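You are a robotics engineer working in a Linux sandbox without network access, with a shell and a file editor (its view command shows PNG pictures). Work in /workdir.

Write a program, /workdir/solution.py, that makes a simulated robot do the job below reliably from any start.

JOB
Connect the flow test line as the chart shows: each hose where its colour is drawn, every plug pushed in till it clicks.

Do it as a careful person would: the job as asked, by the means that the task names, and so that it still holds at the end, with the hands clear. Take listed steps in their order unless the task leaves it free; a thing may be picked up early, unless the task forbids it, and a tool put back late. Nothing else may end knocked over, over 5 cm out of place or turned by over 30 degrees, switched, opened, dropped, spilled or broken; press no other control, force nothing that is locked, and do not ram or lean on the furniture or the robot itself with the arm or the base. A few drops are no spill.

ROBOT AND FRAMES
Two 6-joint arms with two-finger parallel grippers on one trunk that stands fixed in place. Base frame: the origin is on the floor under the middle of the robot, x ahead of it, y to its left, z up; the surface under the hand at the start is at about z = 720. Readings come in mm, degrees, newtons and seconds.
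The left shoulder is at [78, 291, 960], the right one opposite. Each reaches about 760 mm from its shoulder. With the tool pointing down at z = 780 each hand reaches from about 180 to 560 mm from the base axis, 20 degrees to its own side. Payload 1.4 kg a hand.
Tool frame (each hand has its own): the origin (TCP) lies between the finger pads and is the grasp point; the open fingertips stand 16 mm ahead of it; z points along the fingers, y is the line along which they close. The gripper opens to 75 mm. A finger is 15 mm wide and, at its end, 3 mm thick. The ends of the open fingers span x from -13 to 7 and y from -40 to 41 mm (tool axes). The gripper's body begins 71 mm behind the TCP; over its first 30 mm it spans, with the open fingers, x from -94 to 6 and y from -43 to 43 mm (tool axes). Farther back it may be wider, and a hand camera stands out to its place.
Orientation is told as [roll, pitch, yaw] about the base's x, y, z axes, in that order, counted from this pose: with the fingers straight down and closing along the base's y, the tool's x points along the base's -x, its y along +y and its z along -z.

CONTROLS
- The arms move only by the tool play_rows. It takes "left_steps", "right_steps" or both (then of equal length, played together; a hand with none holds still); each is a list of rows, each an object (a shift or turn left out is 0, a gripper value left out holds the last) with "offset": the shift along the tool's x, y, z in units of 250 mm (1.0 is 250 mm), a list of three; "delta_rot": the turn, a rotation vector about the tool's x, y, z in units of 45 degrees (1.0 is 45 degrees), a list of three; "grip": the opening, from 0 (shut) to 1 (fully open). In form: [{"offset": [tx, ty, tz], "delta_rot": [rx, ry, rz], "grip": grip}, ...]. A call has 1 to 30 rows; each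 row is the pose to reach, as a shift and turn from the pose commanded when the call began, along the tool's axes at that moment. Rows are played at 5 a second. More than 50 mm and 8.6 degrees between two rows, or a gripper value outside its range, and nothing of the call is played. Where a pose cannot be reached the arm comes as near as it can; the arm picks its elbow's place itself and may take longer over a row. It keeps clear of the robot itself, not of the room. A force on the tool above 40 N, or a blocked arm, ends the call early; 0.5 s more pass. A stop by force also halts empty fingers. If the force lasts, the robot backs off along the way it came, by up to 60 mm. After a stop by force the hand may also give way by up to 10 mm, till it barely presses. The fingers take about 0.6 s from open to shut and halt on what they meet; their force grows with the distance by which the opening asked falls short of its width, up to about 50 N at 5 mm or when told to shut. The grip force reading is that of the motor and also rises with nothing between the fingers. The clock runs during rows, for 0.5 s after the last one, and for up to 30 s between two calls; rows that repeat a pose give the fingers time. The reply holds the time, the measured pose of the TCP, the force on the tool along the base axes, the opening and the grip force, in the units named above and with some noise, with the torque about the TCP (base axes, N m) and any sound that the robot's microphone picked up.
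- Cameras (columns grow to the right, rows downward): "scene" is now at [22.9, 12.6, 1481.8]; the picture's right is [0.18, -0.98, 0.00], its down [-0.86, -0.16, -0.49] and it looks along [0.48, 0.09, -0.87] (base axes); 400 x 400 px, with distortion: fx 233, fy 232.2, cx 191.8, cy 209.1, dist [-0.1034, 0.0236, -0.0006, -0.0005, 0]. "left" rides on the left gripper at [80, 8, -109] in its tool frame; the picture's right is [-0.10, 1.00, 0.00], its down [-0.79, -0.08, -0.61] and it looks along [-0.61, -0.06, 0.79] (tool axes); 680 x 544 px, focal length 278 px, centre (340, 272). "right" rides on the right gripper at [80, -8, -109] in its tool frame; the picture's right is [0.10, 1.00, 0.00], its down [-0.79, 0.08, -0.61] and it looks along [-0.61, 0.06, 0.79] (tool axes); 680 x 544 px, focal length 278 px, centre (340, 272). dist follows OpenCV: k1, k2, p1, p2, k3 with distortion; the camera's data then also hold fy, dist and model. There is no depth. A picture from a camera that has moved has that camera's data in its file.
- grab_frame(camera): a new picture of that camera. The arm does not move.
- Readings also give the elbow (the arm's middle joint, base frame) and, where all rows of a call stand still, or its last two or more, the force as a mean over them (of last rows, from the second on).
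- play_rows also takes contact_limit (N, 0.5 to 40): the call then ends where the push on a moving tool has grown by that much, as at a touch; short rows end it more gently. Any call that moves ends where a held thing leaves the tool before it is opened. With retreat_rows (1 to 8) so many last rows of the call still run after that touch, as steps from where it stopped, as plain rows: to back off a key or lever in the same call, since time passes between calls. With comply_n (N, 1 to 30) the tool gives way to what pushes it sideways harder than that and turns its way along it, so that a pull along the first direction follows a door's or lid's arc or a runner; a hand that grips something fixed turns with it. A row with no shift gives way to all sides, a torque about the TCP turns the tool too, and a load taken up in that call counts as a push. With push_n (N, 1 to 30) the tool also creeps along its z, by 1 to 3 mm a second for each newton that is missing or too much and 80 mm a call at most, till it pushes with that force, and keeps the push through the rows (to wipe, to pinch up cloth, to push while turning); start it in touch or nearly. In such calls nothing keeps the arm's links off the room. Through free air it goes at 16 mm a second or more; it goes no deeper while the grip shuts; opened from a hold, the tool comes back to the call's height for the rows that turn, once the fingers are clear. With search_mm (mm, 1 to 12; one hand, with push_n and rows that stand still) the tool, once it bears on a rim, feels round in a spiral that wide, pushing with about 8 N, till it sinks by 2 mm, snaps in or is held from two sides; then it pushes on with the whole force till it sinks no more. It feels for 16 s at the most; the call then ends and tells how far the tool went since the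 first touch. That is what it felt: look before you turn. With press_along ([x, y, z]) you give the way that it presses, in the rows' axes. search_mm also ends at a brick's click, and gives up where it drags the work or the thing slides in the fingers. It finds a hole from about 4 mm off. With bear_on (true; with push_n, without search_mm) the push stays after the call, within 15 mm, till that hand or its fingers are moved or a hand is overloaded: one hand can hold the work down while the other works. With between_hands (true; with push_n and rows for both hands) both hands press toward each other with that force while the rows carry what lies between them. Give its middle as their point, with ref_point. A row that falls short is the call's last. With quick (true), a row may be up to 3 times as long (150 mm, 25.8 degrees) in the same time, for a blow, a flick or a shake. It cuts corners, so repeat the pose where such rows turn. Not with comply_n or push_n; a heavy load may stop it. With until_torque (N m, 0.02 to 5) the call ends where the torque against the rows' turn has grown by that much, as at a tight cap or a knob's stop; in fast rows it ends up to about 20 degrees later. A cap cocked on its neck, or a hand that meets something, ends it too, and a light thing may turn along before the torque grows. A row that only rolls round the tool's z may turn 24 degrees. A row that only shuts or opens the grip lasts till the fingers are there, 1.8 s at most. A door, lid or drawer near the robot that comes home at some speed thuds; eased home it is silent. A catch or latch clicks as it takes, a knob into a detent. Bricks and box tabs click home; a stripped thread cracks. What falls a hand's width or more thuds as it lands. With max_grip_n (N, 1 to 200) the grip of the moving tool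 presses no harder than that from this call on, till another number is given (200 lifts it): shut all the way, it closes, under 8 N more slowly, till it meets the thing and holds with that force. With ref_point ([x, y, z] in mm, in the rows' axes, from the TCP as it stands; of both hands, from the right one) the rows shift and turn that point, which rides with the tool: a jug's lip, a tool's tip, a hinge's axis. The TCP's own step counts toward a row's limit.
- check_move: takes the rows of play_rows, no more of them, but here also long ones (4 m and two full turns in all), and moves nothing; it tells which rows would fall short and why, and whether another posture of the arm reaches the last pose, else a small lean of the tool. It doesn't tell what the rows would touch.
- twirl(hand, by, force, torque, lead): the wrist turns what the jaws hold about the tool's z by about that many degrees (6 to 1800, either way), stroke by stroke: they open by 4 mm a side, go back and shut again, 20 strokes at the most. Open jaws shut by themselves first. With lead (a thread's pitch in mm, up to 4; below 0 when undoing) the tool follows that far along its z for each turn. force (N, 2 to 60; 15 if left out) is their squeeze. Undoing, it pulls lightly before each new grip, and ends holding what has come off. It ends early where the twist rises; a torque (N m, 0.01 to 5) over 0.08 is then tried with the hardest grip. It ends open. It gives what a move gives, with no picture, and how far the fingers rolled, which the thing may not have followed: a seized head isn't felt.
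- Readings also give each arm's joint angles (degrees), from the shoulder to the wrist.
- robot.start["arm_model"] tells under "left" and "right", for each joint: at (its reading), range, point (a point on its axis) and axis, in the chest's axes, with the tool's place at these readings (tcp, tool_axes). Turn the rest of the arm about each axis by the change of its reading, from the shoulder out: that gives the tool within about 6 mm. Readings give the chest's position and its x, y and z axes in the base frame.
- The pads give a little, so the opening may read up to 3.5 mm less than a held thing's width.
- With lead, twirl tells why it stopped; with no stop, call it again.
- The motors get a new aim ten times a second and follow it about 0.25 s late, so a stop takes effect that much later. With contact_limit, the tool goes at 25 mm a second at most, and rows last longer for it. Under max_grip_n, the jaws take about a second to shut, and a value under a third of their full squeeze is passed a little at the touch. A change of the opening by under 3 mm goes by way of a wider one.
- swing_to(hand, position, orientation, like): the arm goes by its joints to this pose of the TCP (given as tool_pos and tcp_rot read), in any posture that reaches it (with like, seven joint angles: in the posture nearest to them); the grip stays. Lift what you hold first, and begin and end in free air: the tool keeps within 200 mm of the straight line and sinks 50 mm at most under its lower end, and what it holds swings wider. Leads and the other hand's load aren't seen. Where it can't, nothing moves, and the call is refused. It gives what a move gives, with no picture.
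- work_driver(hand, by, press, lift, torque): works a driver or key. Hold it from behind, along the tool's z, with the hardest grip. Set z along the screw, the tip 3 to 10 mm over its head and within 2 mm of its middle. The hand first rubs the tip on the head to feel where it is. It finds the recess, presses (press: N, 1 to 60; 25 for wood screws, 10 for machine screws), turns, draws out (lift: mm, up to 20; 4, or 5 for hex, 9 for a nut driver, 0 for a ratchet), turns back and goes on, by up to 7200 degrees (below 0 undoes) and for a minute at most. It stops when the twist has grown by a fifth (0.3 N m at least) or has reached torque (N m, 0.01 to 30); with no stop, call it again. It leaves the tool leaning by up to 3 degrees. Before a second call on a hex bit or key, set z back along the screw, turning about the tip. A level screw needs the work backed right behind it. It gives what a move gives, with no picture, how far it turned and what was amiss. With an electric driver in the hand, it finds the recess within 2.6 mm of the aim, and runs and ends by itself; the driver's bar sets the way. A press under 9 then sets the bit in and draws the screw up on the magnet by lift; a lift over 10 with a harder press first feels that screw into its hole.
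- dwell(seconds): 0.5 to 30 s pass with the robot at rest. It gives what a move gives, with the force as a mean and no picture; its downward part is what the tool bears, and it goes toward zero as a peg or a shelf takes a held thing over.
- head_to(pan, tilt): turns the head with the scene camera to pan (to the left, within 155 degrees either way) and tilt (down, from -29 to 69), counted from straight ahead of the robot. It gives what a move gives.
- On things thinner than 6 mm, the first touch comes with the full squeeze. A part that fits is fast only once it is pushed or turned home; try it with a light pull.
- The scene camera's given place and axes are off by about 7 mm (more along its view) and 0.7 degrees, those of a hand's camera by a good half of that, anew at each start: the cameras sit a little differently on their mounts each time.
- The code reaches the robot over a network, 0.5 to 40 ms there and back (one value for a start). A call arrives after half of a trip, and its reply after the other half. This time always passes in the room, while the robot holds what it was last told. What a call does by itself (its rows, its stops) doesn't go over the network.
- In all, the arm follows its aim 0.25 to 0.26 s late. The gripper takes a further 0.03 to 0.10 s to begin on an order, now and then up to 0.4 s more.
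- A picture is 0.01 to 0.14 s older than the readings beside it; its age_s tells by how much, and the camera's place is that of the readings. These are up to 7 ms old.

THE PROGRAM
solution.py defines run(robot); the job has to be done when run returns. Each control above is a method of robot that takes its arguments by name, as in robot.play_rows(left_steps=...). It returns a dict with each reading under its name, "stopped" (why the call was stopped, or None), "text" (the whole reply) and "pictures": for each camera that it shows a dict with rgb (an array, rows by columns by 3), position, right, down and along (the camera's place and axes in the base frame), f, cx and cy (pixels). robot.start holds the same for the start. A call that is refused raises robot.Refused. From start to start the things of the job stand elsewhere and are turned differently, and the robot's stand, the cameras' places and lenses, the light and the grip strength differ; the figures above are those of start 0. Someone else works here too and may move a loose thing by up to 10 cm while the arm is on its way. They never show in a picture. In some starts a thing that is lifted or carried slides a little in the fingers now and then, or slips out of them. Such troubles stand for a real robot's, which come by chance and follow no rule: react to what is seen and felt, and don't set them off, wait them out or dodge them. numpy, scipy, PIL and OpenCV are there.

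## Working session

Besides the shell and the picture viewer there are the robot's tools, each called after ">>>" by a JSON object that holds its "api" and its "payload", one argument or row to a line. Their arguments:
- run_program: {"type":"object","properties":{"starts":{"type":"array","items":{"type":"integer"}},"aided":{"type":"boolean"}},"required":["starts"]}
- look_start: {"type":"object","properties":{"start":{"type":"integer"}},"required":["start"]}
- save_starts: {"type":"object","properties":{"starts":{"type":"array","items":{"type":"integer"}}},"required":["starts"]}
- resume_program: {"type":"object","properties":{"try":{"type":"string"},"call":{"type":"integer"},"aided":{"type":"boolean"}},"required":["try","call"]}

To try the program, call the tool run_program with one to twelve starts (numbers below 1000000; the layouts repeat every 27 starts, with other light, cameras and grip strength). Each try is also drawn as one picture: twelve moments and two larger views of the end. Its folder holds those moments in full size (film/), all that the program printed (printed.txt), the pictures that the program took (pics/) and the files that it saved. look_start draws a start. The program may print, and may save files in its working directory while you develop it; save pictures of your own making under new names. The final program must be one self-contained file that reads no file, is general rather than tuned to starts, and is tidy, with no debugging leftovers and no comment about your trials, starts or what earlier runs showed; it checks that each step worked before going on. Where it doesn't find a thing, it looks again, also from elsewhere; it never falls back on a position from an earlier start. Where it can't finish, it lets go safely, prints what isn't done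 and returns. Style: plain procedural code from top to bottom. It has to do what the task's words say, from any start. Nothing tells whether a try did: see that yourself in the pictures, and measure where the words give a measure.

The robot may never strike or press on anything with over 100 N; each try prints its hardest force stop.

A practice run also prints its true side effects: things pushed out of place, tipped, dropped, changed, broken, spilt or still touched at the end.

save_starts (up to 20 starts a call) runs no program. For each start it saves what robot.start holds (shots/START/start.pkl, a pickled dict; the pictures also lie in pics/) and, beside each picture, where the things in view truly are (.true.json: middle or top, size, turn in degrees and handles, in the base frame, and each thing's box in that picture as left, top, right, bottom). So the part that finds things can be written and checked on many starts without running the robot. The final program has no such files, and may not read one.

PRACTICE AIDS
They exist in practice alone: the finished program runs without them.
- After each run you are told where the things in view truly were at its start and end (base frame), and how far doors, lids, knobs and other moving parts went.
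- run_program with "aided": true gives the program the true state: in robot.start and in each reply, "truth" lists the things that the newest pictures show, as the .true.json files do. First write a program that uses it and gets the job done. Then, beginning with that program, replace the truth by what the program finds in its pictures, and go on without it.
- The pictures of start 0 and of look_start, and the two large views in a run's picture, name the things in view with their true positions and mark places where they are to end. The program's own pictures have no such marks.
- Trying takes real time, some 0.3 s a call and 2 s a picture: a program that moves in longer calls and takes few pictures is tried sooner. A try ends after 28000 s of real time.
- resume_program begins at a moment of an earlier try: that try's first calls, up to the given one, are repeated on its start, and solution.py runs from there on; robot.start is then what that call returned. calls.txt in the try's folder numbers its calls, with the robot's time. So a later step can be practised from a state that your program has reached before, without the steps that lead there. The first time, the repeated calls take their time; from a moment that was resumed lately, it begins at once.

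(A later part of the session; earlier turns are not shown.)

View /workdir/pics/m.png

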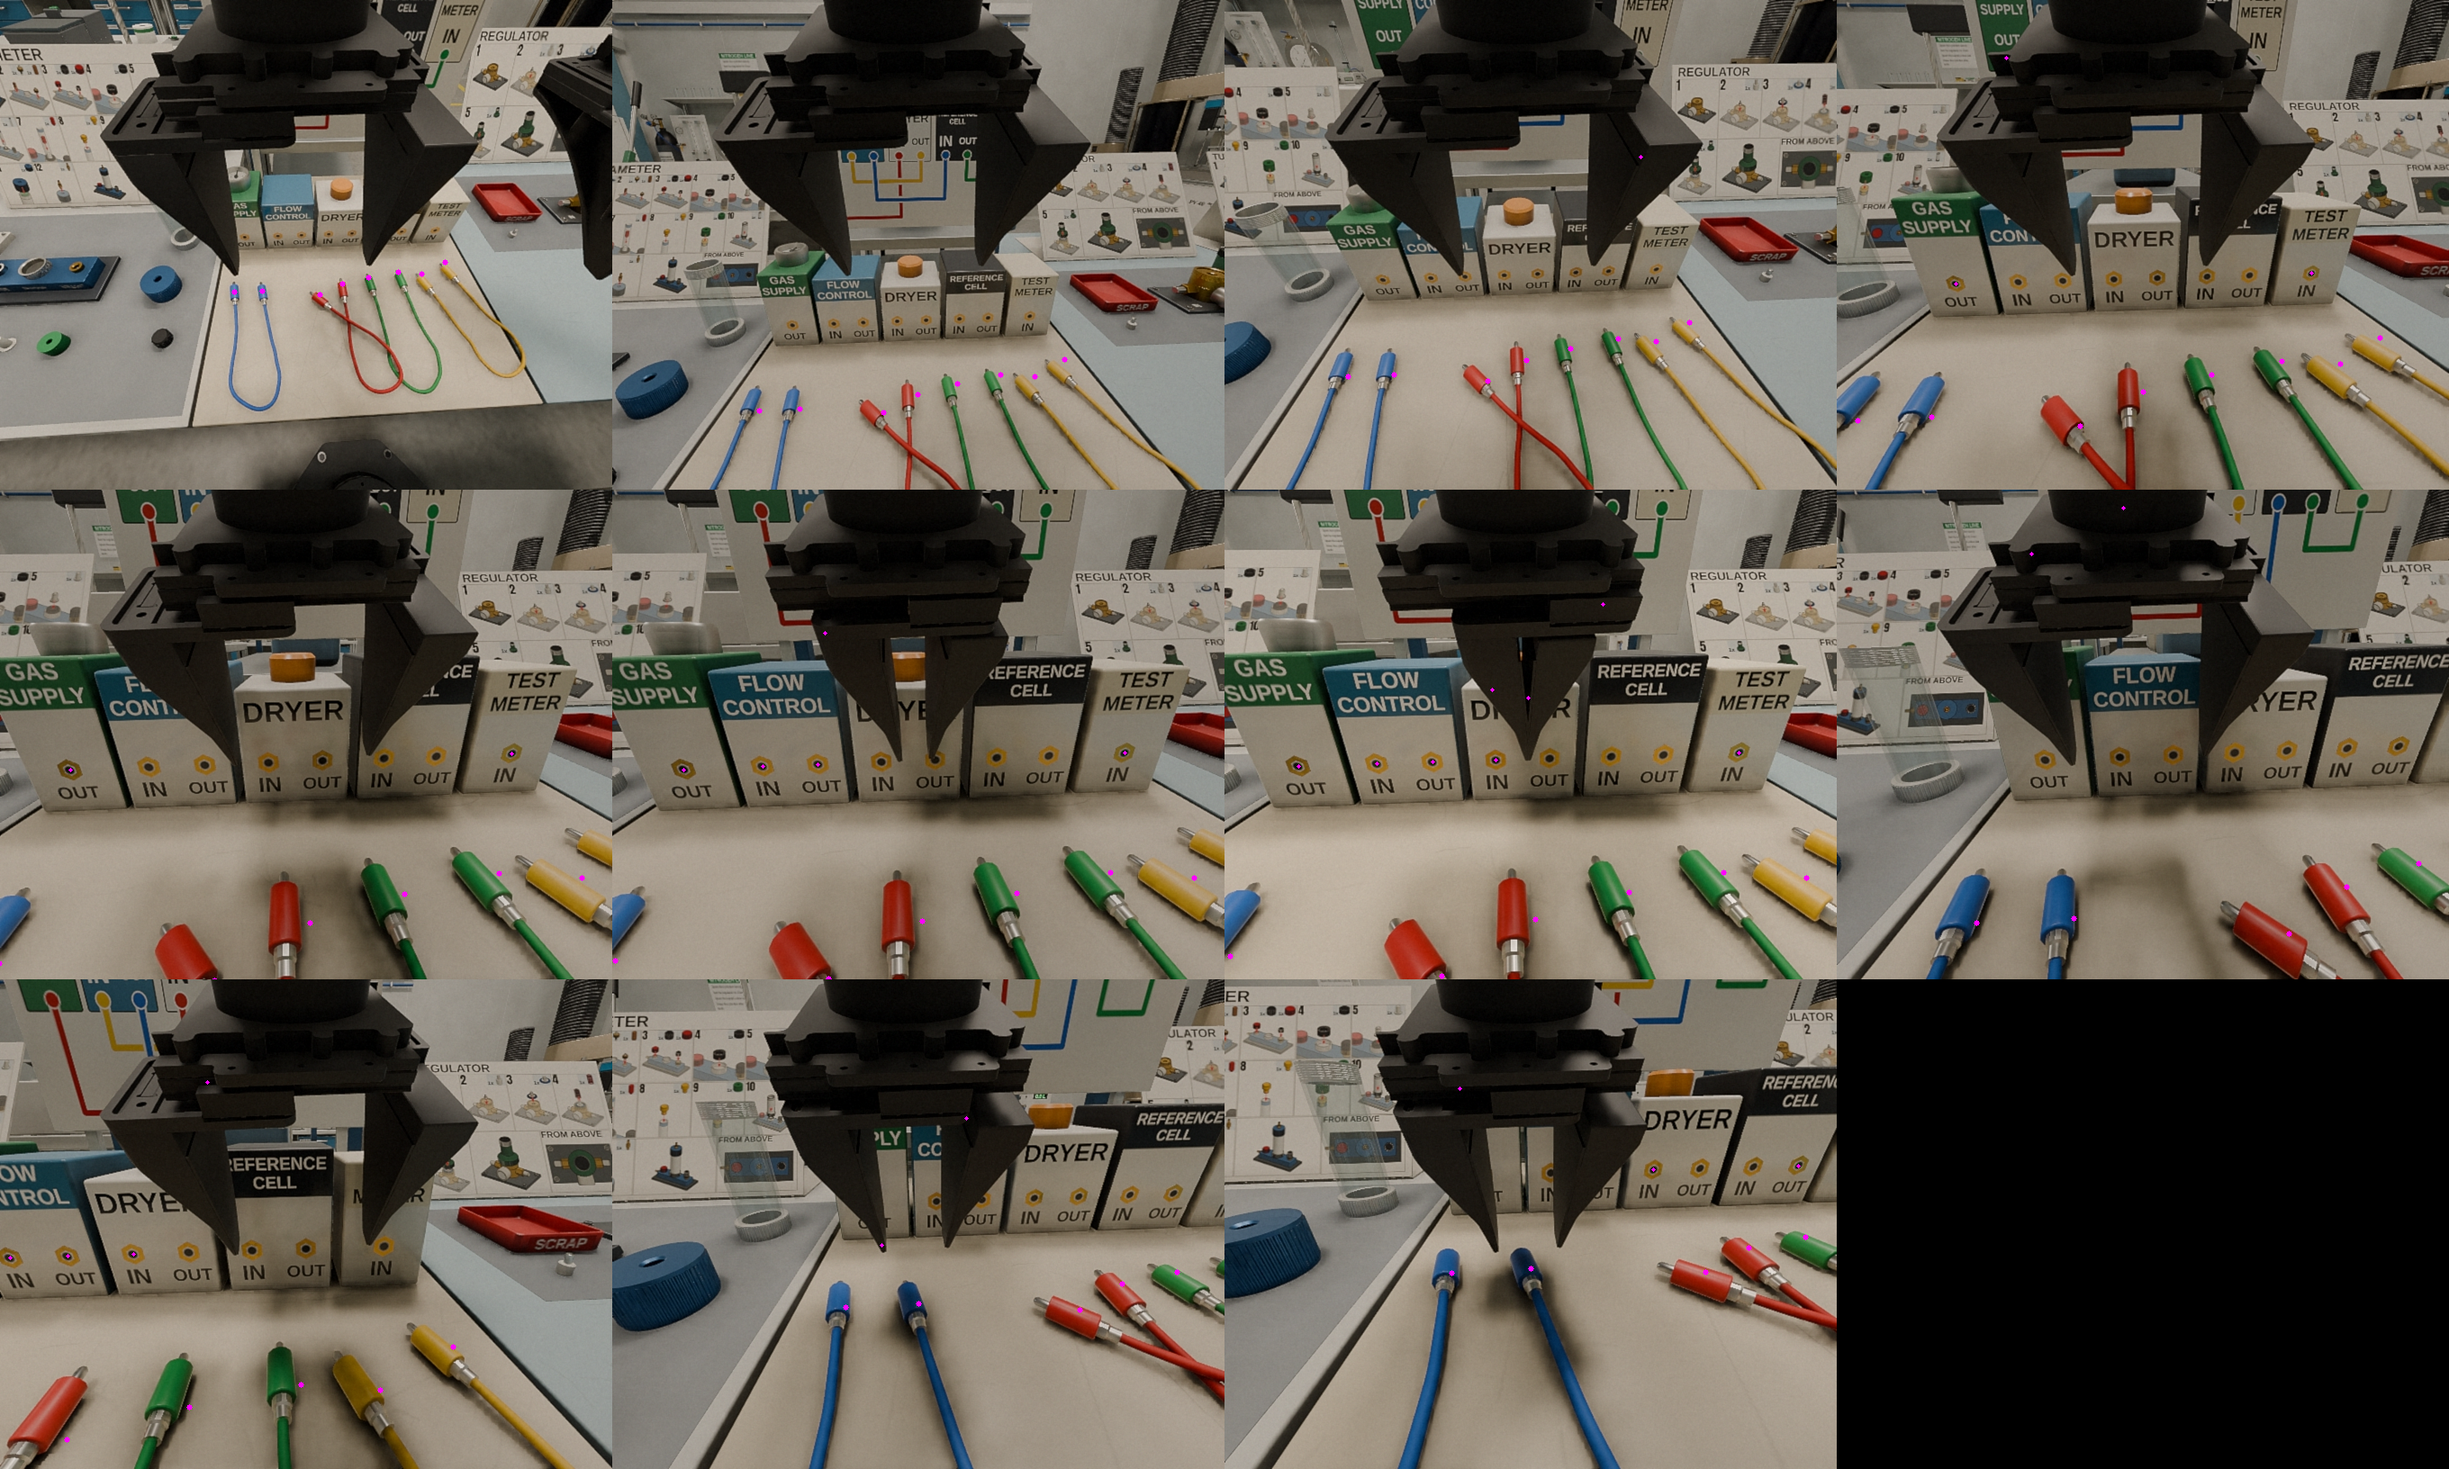

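```bash
cd /workdir; python3 - <<'EOF'
import pickle, numpy as np, cv2, json
out=[]
for i in range(27):
    d=pickle.load(open(f'shots/{i}/start.pkl','rb'))
    print(i,[(d['pictures'][c]['f'],d['pictures'][c]['cx'],d['pictures'][c]['cy'],d['pictures'][c]['rgb'].shape[:2], 'dist' in d['pictures'][c]) for c in ('left','right','scene')])
    c='left' if i not in (20,23) else 'right'
    T=[t['box'] for t in json.load(open(f'shots/{i}/pics/000_{c}.true.json'))['things'] if 'plug' in t['name'] and 'box' in t]
    T=np.array(T); cx=int((T[:,0].min()+T[:,2].max())/2); cy=int((T[:,1].min()+T[:,3].max())/2)
    cx=np.clip(cx,190,490); cy=np.clip(cy,125,400)
    out.append(d['pictures'][c]['rgb'][cy-125:cy+105,cx-190:cx+190][::-1,::-1])
while len(out)%5: out.append(out[0]*0)
cv2.imwrite('pics/m.png',np.vstack([np.hstack(out[i:i+5]) for i in range(0,len(out),5)])[...,::-1])
EOF
```

```text
0 [(278.5, 340.0, 272.0, (544, 680), False), (278.5, 340.0, 272.0, (544, 680), False), (233.0, 191.8, 209.1, (400, 400), True)]
1 [(278.5, 340.0, 272.0, (544, 680), False), (278.5, 340.0, 272.0, (544, 680), False), (225.2, 191.8, 209.1, (400, 400), True)]
2 [(278.5, 340.0, 272.0, (544, 680), False), (278.5, 340.0, 272.0, (544, 680), False), (192.2, 191.8, 209.1, (400, 400), True)]
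3 [(278.5, 340.0, 272.0, (544, 680), False), (278.5, 340.0, 272.0, (544, 680), False), (178.7, 191.8, 209.1, (400, 400), True)]
4 [(278.5, 340.0, 272.0, (544, 680), False), (278.5, 340.0, 272.0, (544, 680), False), (223.0, 191.8, 209.1, (400, 400), True)]
5 [(278.5, 340.0, 272.0, (544, 680), False), (278.5, 340.0, 272.0, (544, 680), False), (216.9, 191.8, 209.1, (400, 400), True)]
6 [(278.5, 340.0, 272.0, (544, 680), False), (278.5, 340.0, 272.0, (544, 680), False), (217.7, 191.8, 209.1, (400, 400), True)]
7 [(278.5, 340.0, 272.0, (544, 680), False), (278.5, 340.0, 272.0, (544, 680), False), (202.9, 191.8, 209.1, (400, 400), True)]
8 [(278.5, 340.0, 272.0, (544, 680), False), (278.5, 340.0, 272.0, (544, 680), False), (181.0, 191.8, 209.1, (400, 400), True)]
9 [(278.5, 340.0, 272.0, (544, 680), False), (278.5, 340.0, 272.0, (544, 680), False), (221.5, 191.8, 209.1, (400, 400), True)]
10 [(278.5, 340.0, 272.0, (544, 680), False), (278.5, 340.0, 272.0, (544, 680), False), (233.8, 191.8, 209.1, (400, 400), True)]
11 [(278.5, 340.0, 272.0, (544, 680), False), (278.5, 340.0, 272.0, (544, 680), False), (194.7, 191.8, 209.1, (400, 400), True)]
12 [(278.5, 340.0, 272.0, (544, 680), False), (278.5, 340.0, 272.0, (544, 680), False), (233.3, 191.8, 209.1, (400, 400), True)]
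13 [(278.5, 340.0, 272.0, (544, 680), False), (278.5, 340.0, 272.0, (544, 680), False), (217.1, 191.8, 209.1, (400, 400), True)]
14 [(278.5, 340.0, 272.0, (544, 680), False), (278.5, 340.0, 272.0, (544, 680), False), (236.1, 191.8, 209.1, (400, 400), True)]
15 [(278.5, 340.0, 272.0, (544, 680), False), (278.5, 340.0, 272.0, (544, 680), False), (206.7, 191.8, 209.1, (400, 400), True)]
16 [(278.5, 340.0, 272.0, (544, 680), False), (278.5, 340.0, 272.0, (544, 680), False), (225.8, 191.8, 209.1, (400, 400), True)]
17 [(278.5, 340.0, 272.0, (544, 680), False), (278.5, 340.0, 272.0, (544, 680), False), (205.9, 191.8, 209.1, (400, 400), True)]
18 [(278.5, 340.0, 272.0, (544, 680), False), (278.5, 340.0, 272.0, (544, 680), False), (214.3, 191.8, 209.1, (400, 400), True)]
19 [(278.5, 340.0, 272.0, (544, 680), False), (278.5, 340.0, 272.0, (544, 680), False), (185.0, 191.8, 209.1, (400, 400), True)]
20 [(278.5, 340.0, 272.0, (544, 680), False), (278.5, 340.0, 272.0, (544, 680), False), (231.7, 191.8, 209.1, (400, 400), True)]
21 [(278.5, 340.0, 272.0, (544, 680), False), (278.5, 340.0, 272.0, (544, 680), False), (246.5, 191.8, 209.1, (400, 400), True)]
22 [(278.5, 340.0, 272.0, (544, 680), False), (278.5, 340.0, 272.0, (544, 680), False), (208.2, 191.8, 209.1, (400, 400), True)]
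23 [(278.5, 340.0, 272.0, (544, 680), False), (278.5, 340.0, 272.0, (544, 680), False), (206.1, 191.8, 209.1, (400, 400), True)]
24 [(278.5, 340.0, 272.0, (544, 680), False), (278.5, 340.0, 272.0, (544, 680), False), (189.0, 191.8, 209.1, (400, 400), True)]
25 [(278.5, 340.0, 272.0, (544, 680), False), (278.5, 340.0, 272.0, (544, 680), False), (178.4, 191.8, 209.1, (400, 400), True)]
26 [(278.5, 340.0, 272.0, (544, 680), False), (278.5, 340.0, 272.0, (544, 680), False), (222.9, 191.8, 209.1, (400, 400), True)]
```

View /workdir/pics/m.png

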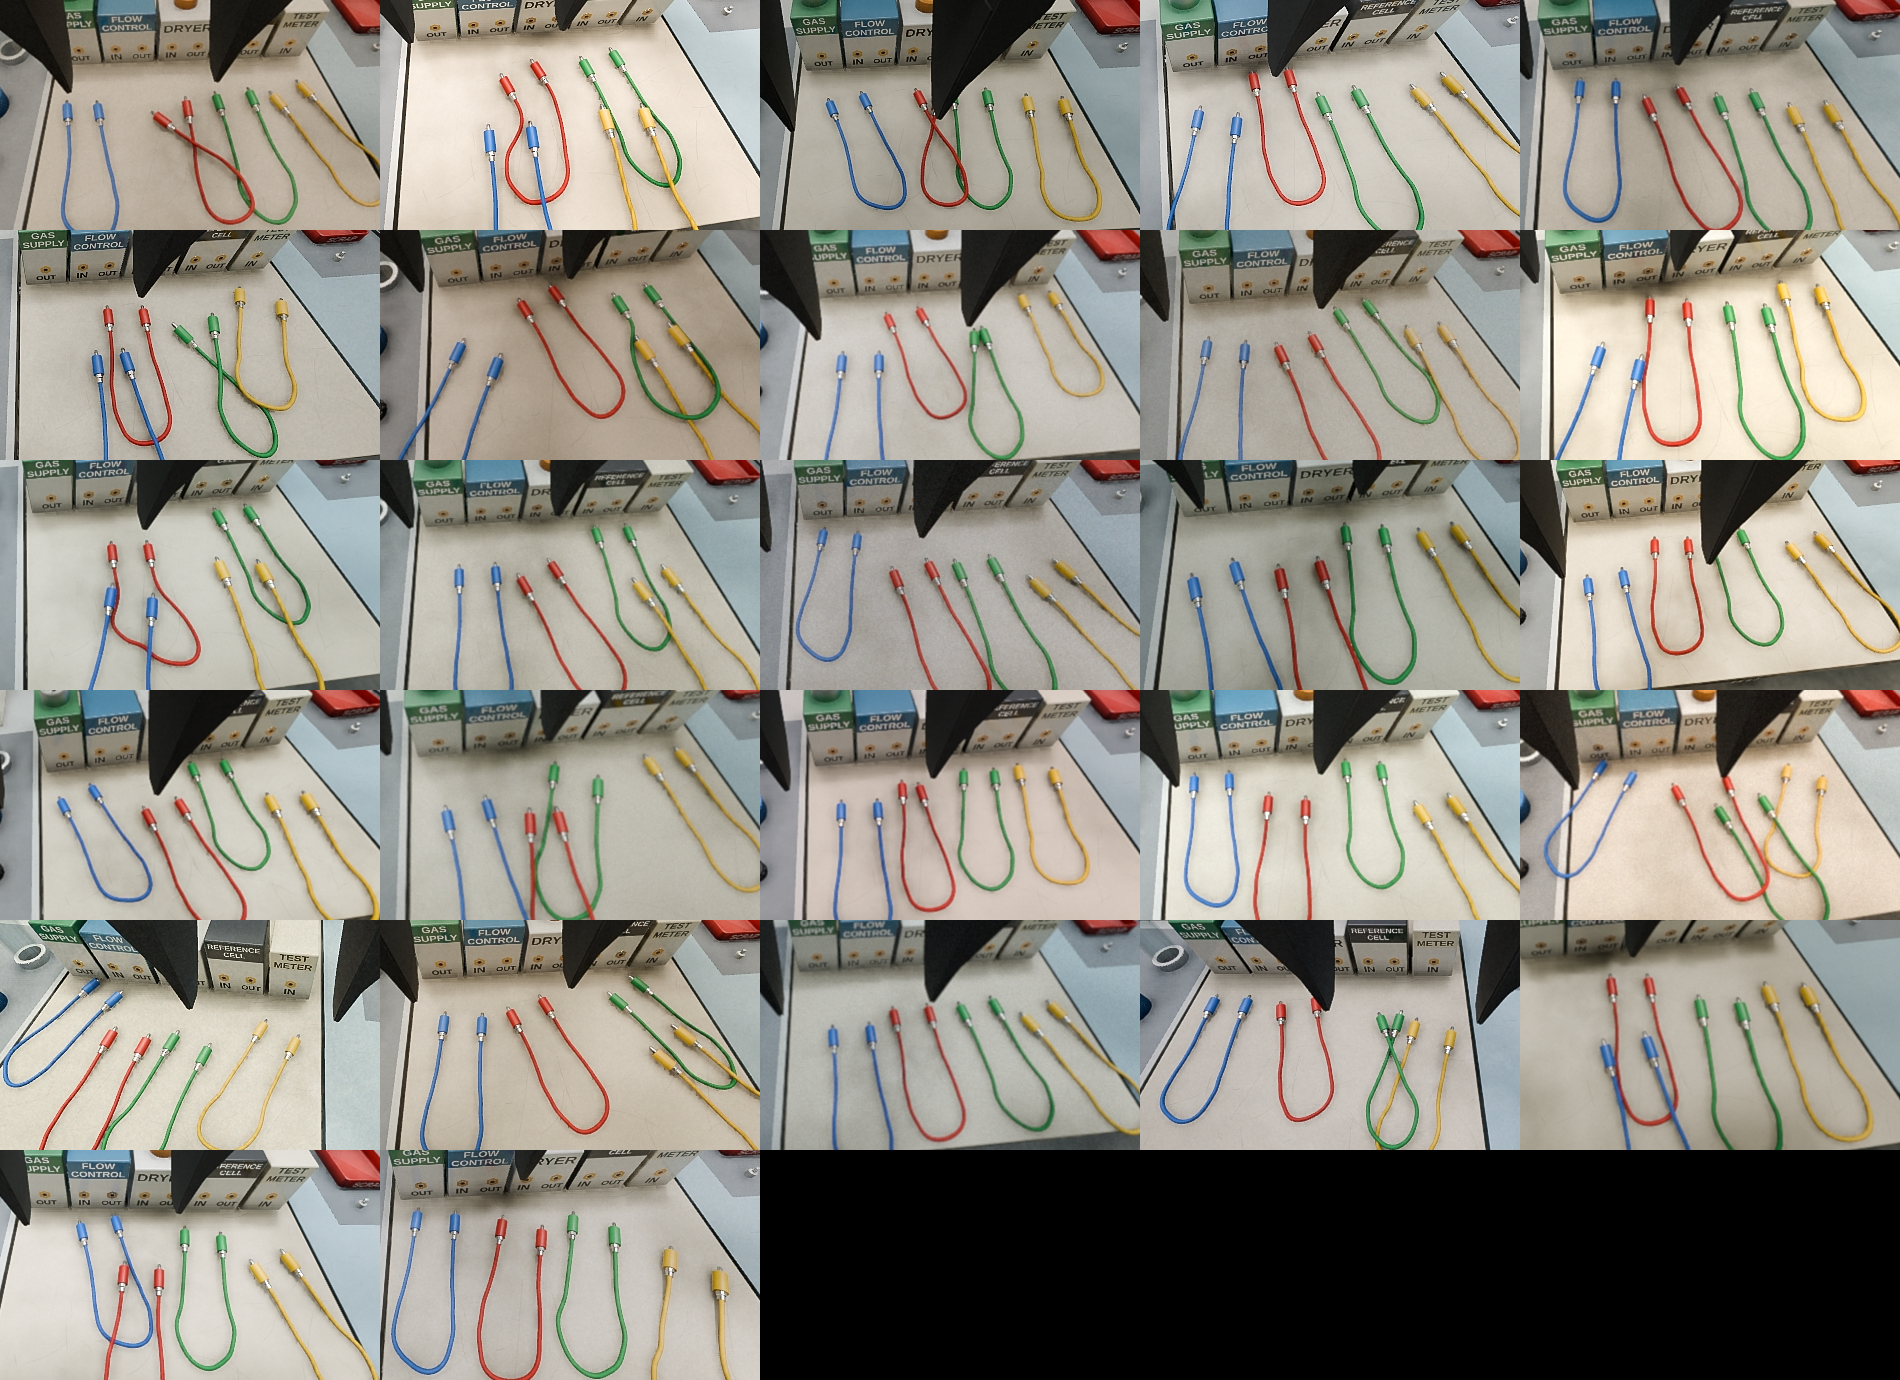

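```bash
cd /workdir; cat > dev/ba1.py <<'EOF'
import pickle, numpy as np, cv2
from scipy.spatial.transform import Rotation as Rot
from scipy.optimize import least_squares
from scipy import ndimage as ndi
np.set_printoptions(precision=2,suppress=True,linewidth=150)
L=pickle.load(open('/workdir/runs/004_start0/log.pkl','rb'))
pics=[r['pictures']['left'] for t,r in L if 'left' in r.get('pictures',{})]
truth=[t for t in L[0][1]['truth'] if 'plug' in t['name']]
def cam(p):
    U,_,V=np.linalg.svd(np.array([p['right'],p['down'],p['along']]).T); return np.array(p['position']), U@V
def proj(c,R,P,f=278.5):
    q=(np.atleast_2d(P)-c)@R; return q[:,:2]/q[:,2:]*f+[339.5,271.5]
def axis(t):
    y=t['yaw']; y=y+90 if y<0 else y-90
    return np.array([np.cos(np.radians(y)),np.sin(np.radians(y)),0])
obs=[];sobs=[]
def hullc(c,R,t):
    a=axis(t); b=np.cross([0,0,1],a); ang=np.linspace(0,2*np.pi,24,endpoint=False)
    ring=7.5*(np.cos(ang)[:,None]*b+np.sin(ang)[:,None]*[0,0,1])
    P=np.vstack([ring+15*a,ring-11*a])+t['centre']+np.array([0,0,.4])
    u=proj(c,R,P); from scipy.spatial import ConvexHull
    v=u[ConvexHull(u).vertices]; w=np.roll(v,-1,0); cr=v[:,0]*w[:,1]-v[:,1]*w[:,0]
    return ((v+w)*cr[:,None]).sum(0)/3/cr.sum(),u
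cams=[]
for i,p in enumerate(pics):
    rgb=p['rgb']; c,R=cam(p)
    hsv=cv2.cvtColor(cv2.GaussianBlur(rgb,(0,0),0.7),cv2.COLOR_RGB2HSV); H,Sa,V=[hsv[...,k].astype(int) for k in range(3)]
    M={'r':((H<8)|(H>170))&(Sa>120)&(V>40),'y':(H>14)&(H<30)&(Sa>110)&(V>60),'g':(H>45)&(H<85)&(Sa>90)&(V>25),'b':(H>95)&(H<120)&(Sa>90)&(V>25)}
    o=[]
    for t in truth:
        d=(np.array(t['centre'])-c)@R[:,2]; u0,u=hullc(c,R,t)
        if u[:,0].min()<15 or u[:,0].max()>665 or u[:,1].min()<15: continue
        r=int(round(278.5*4.8/d)); m=cv2.morphologyEx(ndi.binary_fill_holes(M[t['name'][0]]).astype(np.uint8)*0+cv2.morphologyEx(M[t['name'][0]].astype(np.uint8),cv2.MORPH_CLOSE,np.ones((3,3))),cv2.MORPH_OPEN,cv2.getStructuringElement(cv2.MORPH_ELLIPSE,(2*r+1,2*r+1)))
        n,lab,st,ce=cv2.connectedComponentsWithStats(m)
        if n<2: continue
        k=np.argmin(np.linalg.norm(ce[1:]-u0,axis=1))+1
        if np.linalg.norm(ce[k]-u0)<35: o.append((t,ce[k]))
    obs.append(o)
    def res(x):
        R2=Rot.from_rotvec(x[3:],degrees=True).as_matrix()@R
        return np.concatenate([hullc(c+x[:3],R2,t)[0]-u for t,u in o]+[x[:3]/20,x[3:]/10])
    s=least_squares(res,np.zeros(6),loss='soft_l1',diff_step=None); print(i,len(o),s.x,np.abs(s.fun).max())
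    cams.append((c+s.x[:3],Rot.from_rotvec(s.x[3:],degrees=True).as_matrix()@R))
    f=rgb.astype(np.float32); g=f.mean(2)
    yel=((f[...,0]+f[...,1])/2-f[...,2])/(g+20)
    m=(cv2.GaussianBlur(yel,(0,0),0.7)>0.42).astype(np.uint8)
    cs,h=cv2.findContours(m,cv2.RETR_CCOMP,cv2.CHAIN_APPROX_NONE)
    socks=[]
    for cc,hh in zip(cs,h[0]):
        if hh[3]>=0 and cv2.contourArea(cc)>4:
            oo=cs[hh[3]]; Mo=cv2.moments(oo); Mi=cv2.moments(cc)
            a=np.array([Mo['m10'],Mo['m01']])/Mo['m00']; b=np.array([Mi['m10'],Mi['m01']])/Mi['m00']
            if np.linalg.norm(a-b)<1.5 and 0.08<Mi['m00']/Mo['m00']<0.6 and Mo['m00']>60:
                rr=np.sqrt(Mo['m00']/np.pi)*0.6; yy,xx=np.mgrid[:544,:680]
                for _ in range(3):
                    w=((xx-b[0])**2+(yy-b[1])**2<rr*rr); hi=np.percentile(g[w],75); lo=g[w].min(); w=w*np.clip((0.75*hi+.25*lo-g)/(0.5*(hi-lo)),0,1)
                    b=np.array([(w*xx).sum(),(w*yy).sum()])/w.sum()
                if hi>50: socks.append(b)
    sobs.append(socks)
pickle.dump((cams,obs,sobs),open('dev/ba1.pkl','wb'))
for i,((c,R),ss) in enumerate(zip(cams,sobs)):
    P=[]
    for u in ss:
        d=R@np.array([(u[0]-339.5)/278.5,(u[1]-271.5)/278.5,1]); P.append((c+d*(530-c[0])/d[0])[1:])
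    print(i,np.array(sorted(P,key=lambda a:-a[0])).T)
Y0=np.array([215,157,117,70,30,-17,-57,-115.])
O=[]
for i,((c,R),ss) in enumerate(zip(cams,sobs)):
    for u in ss:
        d=R@np.array([(u[0]-339.5)/278.5,(u[1]-271.5)/278.5,1]); P=(c+d*(530-c[0])/d[0]); k=np.argmin(abs(Y0-P[1]))
        if abs(Y0[k]-P[1])<18 and abs(P[2]-757)<20: O.append((i,k,u))
def res(x):
    S=x[:24].reshape(8,3); C=x[24:].reshape(-1,6); r=[]
    cs=[(c+d[:3],Rot.from_rotvec(d[3:],degrees=True).as_matrix()@R) for (c,R),d in zip(cams,C)]
    for i,k,u in O: r.append((proj(*cs[i],S[k])[0]-u)*4)
    for i,o in enumerate(obs):
        for t,u in o: r.append(hullc(*cs[i],t)[0]-u)
    r.append(C.ravel()/20)
    return np.concatenate(r)
s=least_squares(res,np.concatenate([np.array([[530,y,757] for y in Y0]).ravel(),np.zeros(6*len(cams))]),loss='soft_l1',max_nfev=25)
print(s.x[:24].reshape(8,3)); print(np.diff(s.x[:24].reshape(8,3)[:,1])); print(np.std(s.fun[:2*len(O)])/4)
cs=[(c+d[:3],Rot.from_rotvec(d[3:],degrees=True).as_matrix()@R) for (c,R),d in zip(cams,s.x[24:].reshape(-1,6))]
for p,(c,R) in zip(pics,cs):
    c0,R0=cam(p); print(c-c0,Rot.from_matrix(R@R0.T).as_rotvec(degrees=True), c+135*R[:,2]-c0-135*R0[:,2])
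pickle.dump((cs,s.x[:24].reshape(8,3)),open('dev/ba1.pkl','wb'))
EOF
python3 dev/ba1.py
```

```text
0 8 [ 4.26 -2.89  4.37 -1.14  0.06  2.91] 3.873472099323351
1 8 [-3.6  -8.96  3.78 -2.94 -0.31  2.87] 3.877158294362573
2 8 [-1.94 -8.53  2.89 -1.84 -0.04  2.73] 2.1761050806904336
3 7 [  0.46 -11.99   5.33  -2.32   1.51   3.45] 4.939992248443133
4 2 [-1.1  -4.59 -1.86 -3.58  0.99  0.66] 0.35776379611288317
5 1 [-1.41 -4.32 -0.92 -2.38  1.1  -1.45] 0.2378054027714999
6 2 [-0.85 -3.93 -1.31 -0.34  1.33 -4.37] 0.436503479101291
7 3 [-1.93 -4.17 -0.27 -4.28 -0.78  4.55] 6.709951851582545
8 4 [ -7.9  -11.18  -3.14  -2.3   -0.95   3.13] 1.0695532424820726
9 5 [18.4  -1.75 14.71 -2.98  8.85  2.08] 4.041301409976015
10 4 [13.13  4.99 11.16 -4.39  7.53  0.43] 4.626892473298085
0 [[629.22]
 [652.21]]
1 [[265.69 200.9  154.31 100.35   0.05]
 [742.78 743.69 744.45 745.29 746.74]]
2 [[ 267.51  202.19  100.6    53.59   -0.88  -47.77 -117.18]
 [ 741.06  741.88  743.    743.69  744.2   744.78  745.63]]
3 [[ 270.74  203.98  156.18  100.99   53.76   -0.72  -47.53 -116.26]
 [ 743.67  744.53  745.23  745.97  746.62  747.41  748.01  748.96]]
4 [[ 260.27  197.81  151.88   97.8    50.43   -5.44  -54.46 -128.25]
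 [ 742.96  743.76  744.42  745.12  745.81  746.59  747.28  748.28]]
5 [[ 250.48  191.06  146.51   93.14  -11.88  -63.22 -142.25]
 [ 750.75  749.1   747.95  746.51  743.7   742.33  740.24]]
6 [[ 236.71  181.39  138.81   86.33   38.18  -21.27  -76.13 -163.91]
 [ 760.09  755.04  751.22  746.57  742.22  736.9   731.98  724.15]]
7 [[267.54 201.19 154.24 100.67  55.16   3.35 -40.64]
 [747.62 752.13 755.31 758.94 762.06 765.57 768.52]]
8 [[ 219.47  170.26  113.47   64.74    8.54  -39.71 -110.59]
 [ 749.01  749.32  749.74  750.12  750.6   750.92  751.41]]
9 [[ 91.91  44.91  -9.73 -57.06]
 [735.72 737.34 739.27 740.95]]
10 [[ 88.36  39.81 -17.49 -67.79]
 [740.91 743.23 746.   748.45]]
[[ 529.07  206.39  751.02]
 [ 526.61  156.4   752.92]
 [ 528.94  106.93  752.59]
 [ 528.09   64.23  753.91]
 [ 529.88   33.33  749.08]
 [ 531.98   -6.44  751.8 ]
 [ 529.72  -50.2   754.14]
 [ 528.22 -115.27  755.71]]
[-49.99 -49.48 -42.7  -30.9  -39.77 -43.76 -65.07]
4.572530465030164
[ 4.27 -2.89  4.37] [-1.14  0.06  2.91] [ 4.58 -0.84  4.45]
[-5.65 -9.17  4.92] [-2.92 -1.02  3.24] [-4.43 -4.64  7.44]
[-4.98 -8.14  5.27] [-1.99 -1.05  2.74] [-3.15 -5.75  7.5 ]
[ -4.42 -11.85   6.86] [-2.27  0.23  3.54] [-4.27 -6.19  6.58]
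[-5.63 -6.08  0.16] [-2.84 -0.65  1.99] [-4.79 -4.19  1.98]
[-3.9  -4.37  0.27] [-3.21 -0.32  1.3 ] [-3.43 -4.35  1.43]
[-1.91 -3.42 -0.91] [ 0.8  -0.73 -6.75] [ -3.07 -17.33   0.45]
[-2.77 -3.69 -0.11] [-1.73 -0.27  3.74] [-2.27  2.87  0.6 ]
[-10.8   -9.43  -2.79] [-3.18 -1.83  1.98] [-8.99 -7.75  1.67]
[16.1  -0.38 14.3 ] [-4.07  7.08  2.46] [ 7.99 -0.28  0.56]
[12.09  4.27 10.65] [-5.23  7.16  2.15] [ 3.84  2.31 -2.88]
```

```bash
cd /workdir; python3 - <<'EOF'
s=open('dev/ba1.py').read()
s=s.replace("""Y0=np.array([215,157,117,70,30,-17,-57,-115.])
O=[]""","""Y0=np.array([248,188,146,96,54,4,-38,-98.])
O=[]
IDX={1:[0,1,2,3,5],2:[0,1,3,4,5,6,7],3:range(8),4:range(8),5:[0,1,2,3,5,6,7],6:range(8),7:range(7),8:range(1,8),9:[3,4,5,6],10:[3,4,5,6]}
for i in IDX:
    for k,u in zip(IDX[i],sorted(sobs[i],key=lambda u:-u[0])): O.append((i,k,u))""")
s=s.replace("if abs(Y0[k]-P[1])<18","if False and abs(Y0[k]-P[1])<18").replace("[[530,y,757]","[[505,y,757]").replace("max_nfev=25","max_nfev=80")
open('dev/ba1.py','w').write(s)
EOF
python3 dev/ba1.py | tail -22
```

```text
 [740.91 743.23 746.   748.45]]
[[ 514.97  255.65  748.2 ]
 [ 515.55  194.89  749.02]
 [ 515.63  150.79  749.87]
 [ 515.66   99.63  750.87]
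 [ 515.73   55.55  751.74]
 [ 515.81    4.43  752.76]
 [ 515.87  -39.69  753.64]
 [ 516.48 -105.3   754.56]]
[-60.76 -44.1  -51.16 -44.08 -51.12 -44.11 -65.61]
0.05529554119587814
[ 8.51 -3.05  6.77] [-1.11  0.69  2.94] [ 7.64 -0.95  5.95]
[17.88 -5.11 18.44] [-3.33  3.93  2.75] [14.41 -2.43 10.4 ]
[18.6  -5.36 13.91] [-2.3   4.49  2.72] [12.26 -3.86  6.06]
[ 7.48 -7.64  9.44] [-2.99  3.85  2.89] [ 4.11 -4.33  1.53]
[ 1.92 -8.71  3.55] [-2.87  3.15  2.57] [-0.72 -5.87 -2.89]
[ 5.12 -8.59  8.1 ] [-2.83  4.76  2.54] [ 0.79 -5.9  -1.74]
[ 4.41 -8.02  6.06] [-2.78  4.28  2.58] [ 0.56 -5.21 -2.77]
[ 6.19 -5.73  5.54] [-2.41  4.44  2.65] [ 2.03 -2.48 -3.7 ]
[-0.22 -7.85  0.95] [-3.27  2.13  2.57] [-1.84 -5.27 -3.26]
[ 6.22 -6.13  8.46] [-2.06  4.32  2.7 ] [ 1.57 -2.96 -0.16]
[ 3.35 -5.72  8.43] [-2.16  4.16  2.86] [-1.1  -2.35  0.18]
```

```bash
cd /workdir; cat >> dev/ba1.py <<'EOF'
pickle.dump((cs,O),open('dev/ba1.pkl','wb'))
EOF
python3 dev/ba1.py >/dev/null; cat > dev/ba2.py <<'EOF'
import pickle, numpy as np, cv2
from scipy.spatial.transform import Rotation as Rot
from scipy.optimize import least_squares
np.set_printoptions(precision=2,suppress=True,linewidth=150)
L=pickle.load(open('/workdir/runs/004_start0/log.pkl','rb'))
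pics=[r['pictures']['left'] for t,r in L if 'left' in r.get('pictures',{})]
cs,O=pickle.load(open('dev/ba1.pkl','rb'))
SY=np.array([177.5,117,73,22,-22,-73,-117,-182.5])
def proj(c,R,P,f=278.5):
    q=(np.atleast_2d(P)-c)@R; return q[...,:2]/q[...,2:]*f+[339.5,271.5]
def rect(rgb,c,R,k=4):
    y,z=np.meshgrid(230-np.arange(460*k)/k,110-np.arange(160*k)/k)
    u=proj(c,R,np.stack([0*y,y,z],-1)).astype(np.float32)
    return cv2.remap(rgb,u[...,0],u[...,1],cv2.INTER_CUBIC)
out=[];CS={}
for i in (1,6,8):
    c,R=cs[i]; c=c-[515.7,77.6,751.3]; o=[(k,u) for j,k,u in O if j==i]
    def res(x):
        return np.concatenate([(proj(c+x[:3],Rot.from_rotvec(x[3:],degrees=True).as_matrix()@R,[0,SY[k],0])[0]-u)*10 for k,u in o]+[x/20])
    s=least_squares(res,np.zeros(6)); c=c+s.x[:3]; R=Rot.from_rotvec(s.x[3:],degrees=True).as_matrix()@R
    best=[]
    for a in np.arange(-5,5,0.1):
        Q=Rot.from_rotvec([0,a,0],degrees=True).as_matrix(); im=rect(pics[i]['rgb'],Q@c,Q@R).astype(np.float32).mean(2)
        g=np.diff(im[4*35:4*135],axis=1).mean(0); best.append(((g**2).sum(),a))
    a=max(best)[1]; Q=Rot.from_rotvec([0,a,0],degrees=True).as_matrix(); print(i,a,s.fun[:16]/10,Q@c)
    im=rect(pics[i]['rgb'],Q@c,Q@R); CS[i]=(Q@c,Q@R)
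    for z in range(-40,110,10): im[(110-z)*4,::8]=(255,0,255); cv2.putText(im,str(z),(0,(110-z)*4),0,.4,(255,0,255))
    for y in range(-220,230,20): im[::8,(230-y)*4]=(255,0,255); cv2.putText(im,str(y),((230-y)*4,10),0,.4,(255,0,255))
    out.append(im)
cv2.imwrite('pics/m.png',np.vstack(out)[...,::-1]); pickle.dump(CS,open('dev/ba2.pkl','wb'))
EOF
python3 dev/ba2.py
```

```text
1 -5.0 [-0.05 -0.01  0.12  0.02 -0.02 -0.01 -0.08 -0.02  0.03  0.01  0.   -0.01 -0.    0.   -0.   -0.  ] [-313.49    2.77  244.66]
6 -5.0 [-0.09 -0.06  0.19  0.04 -0.01  0.04 -0.08 -0.02 -0.08  0.02 -0.03  0.01  0.14  0.01 -0.04 -0.03] [-182.97    0.94   93.85]
8 -4.0000000000000036 [ 0.08 -0.04 -0.05  0.03 -0.08  0.04 -0.06  0.01  0.03 -0.06  0.2  -0.02 -0.11  0.03  0.01 -0.01] [-186.64 -109.79   91.07]
```

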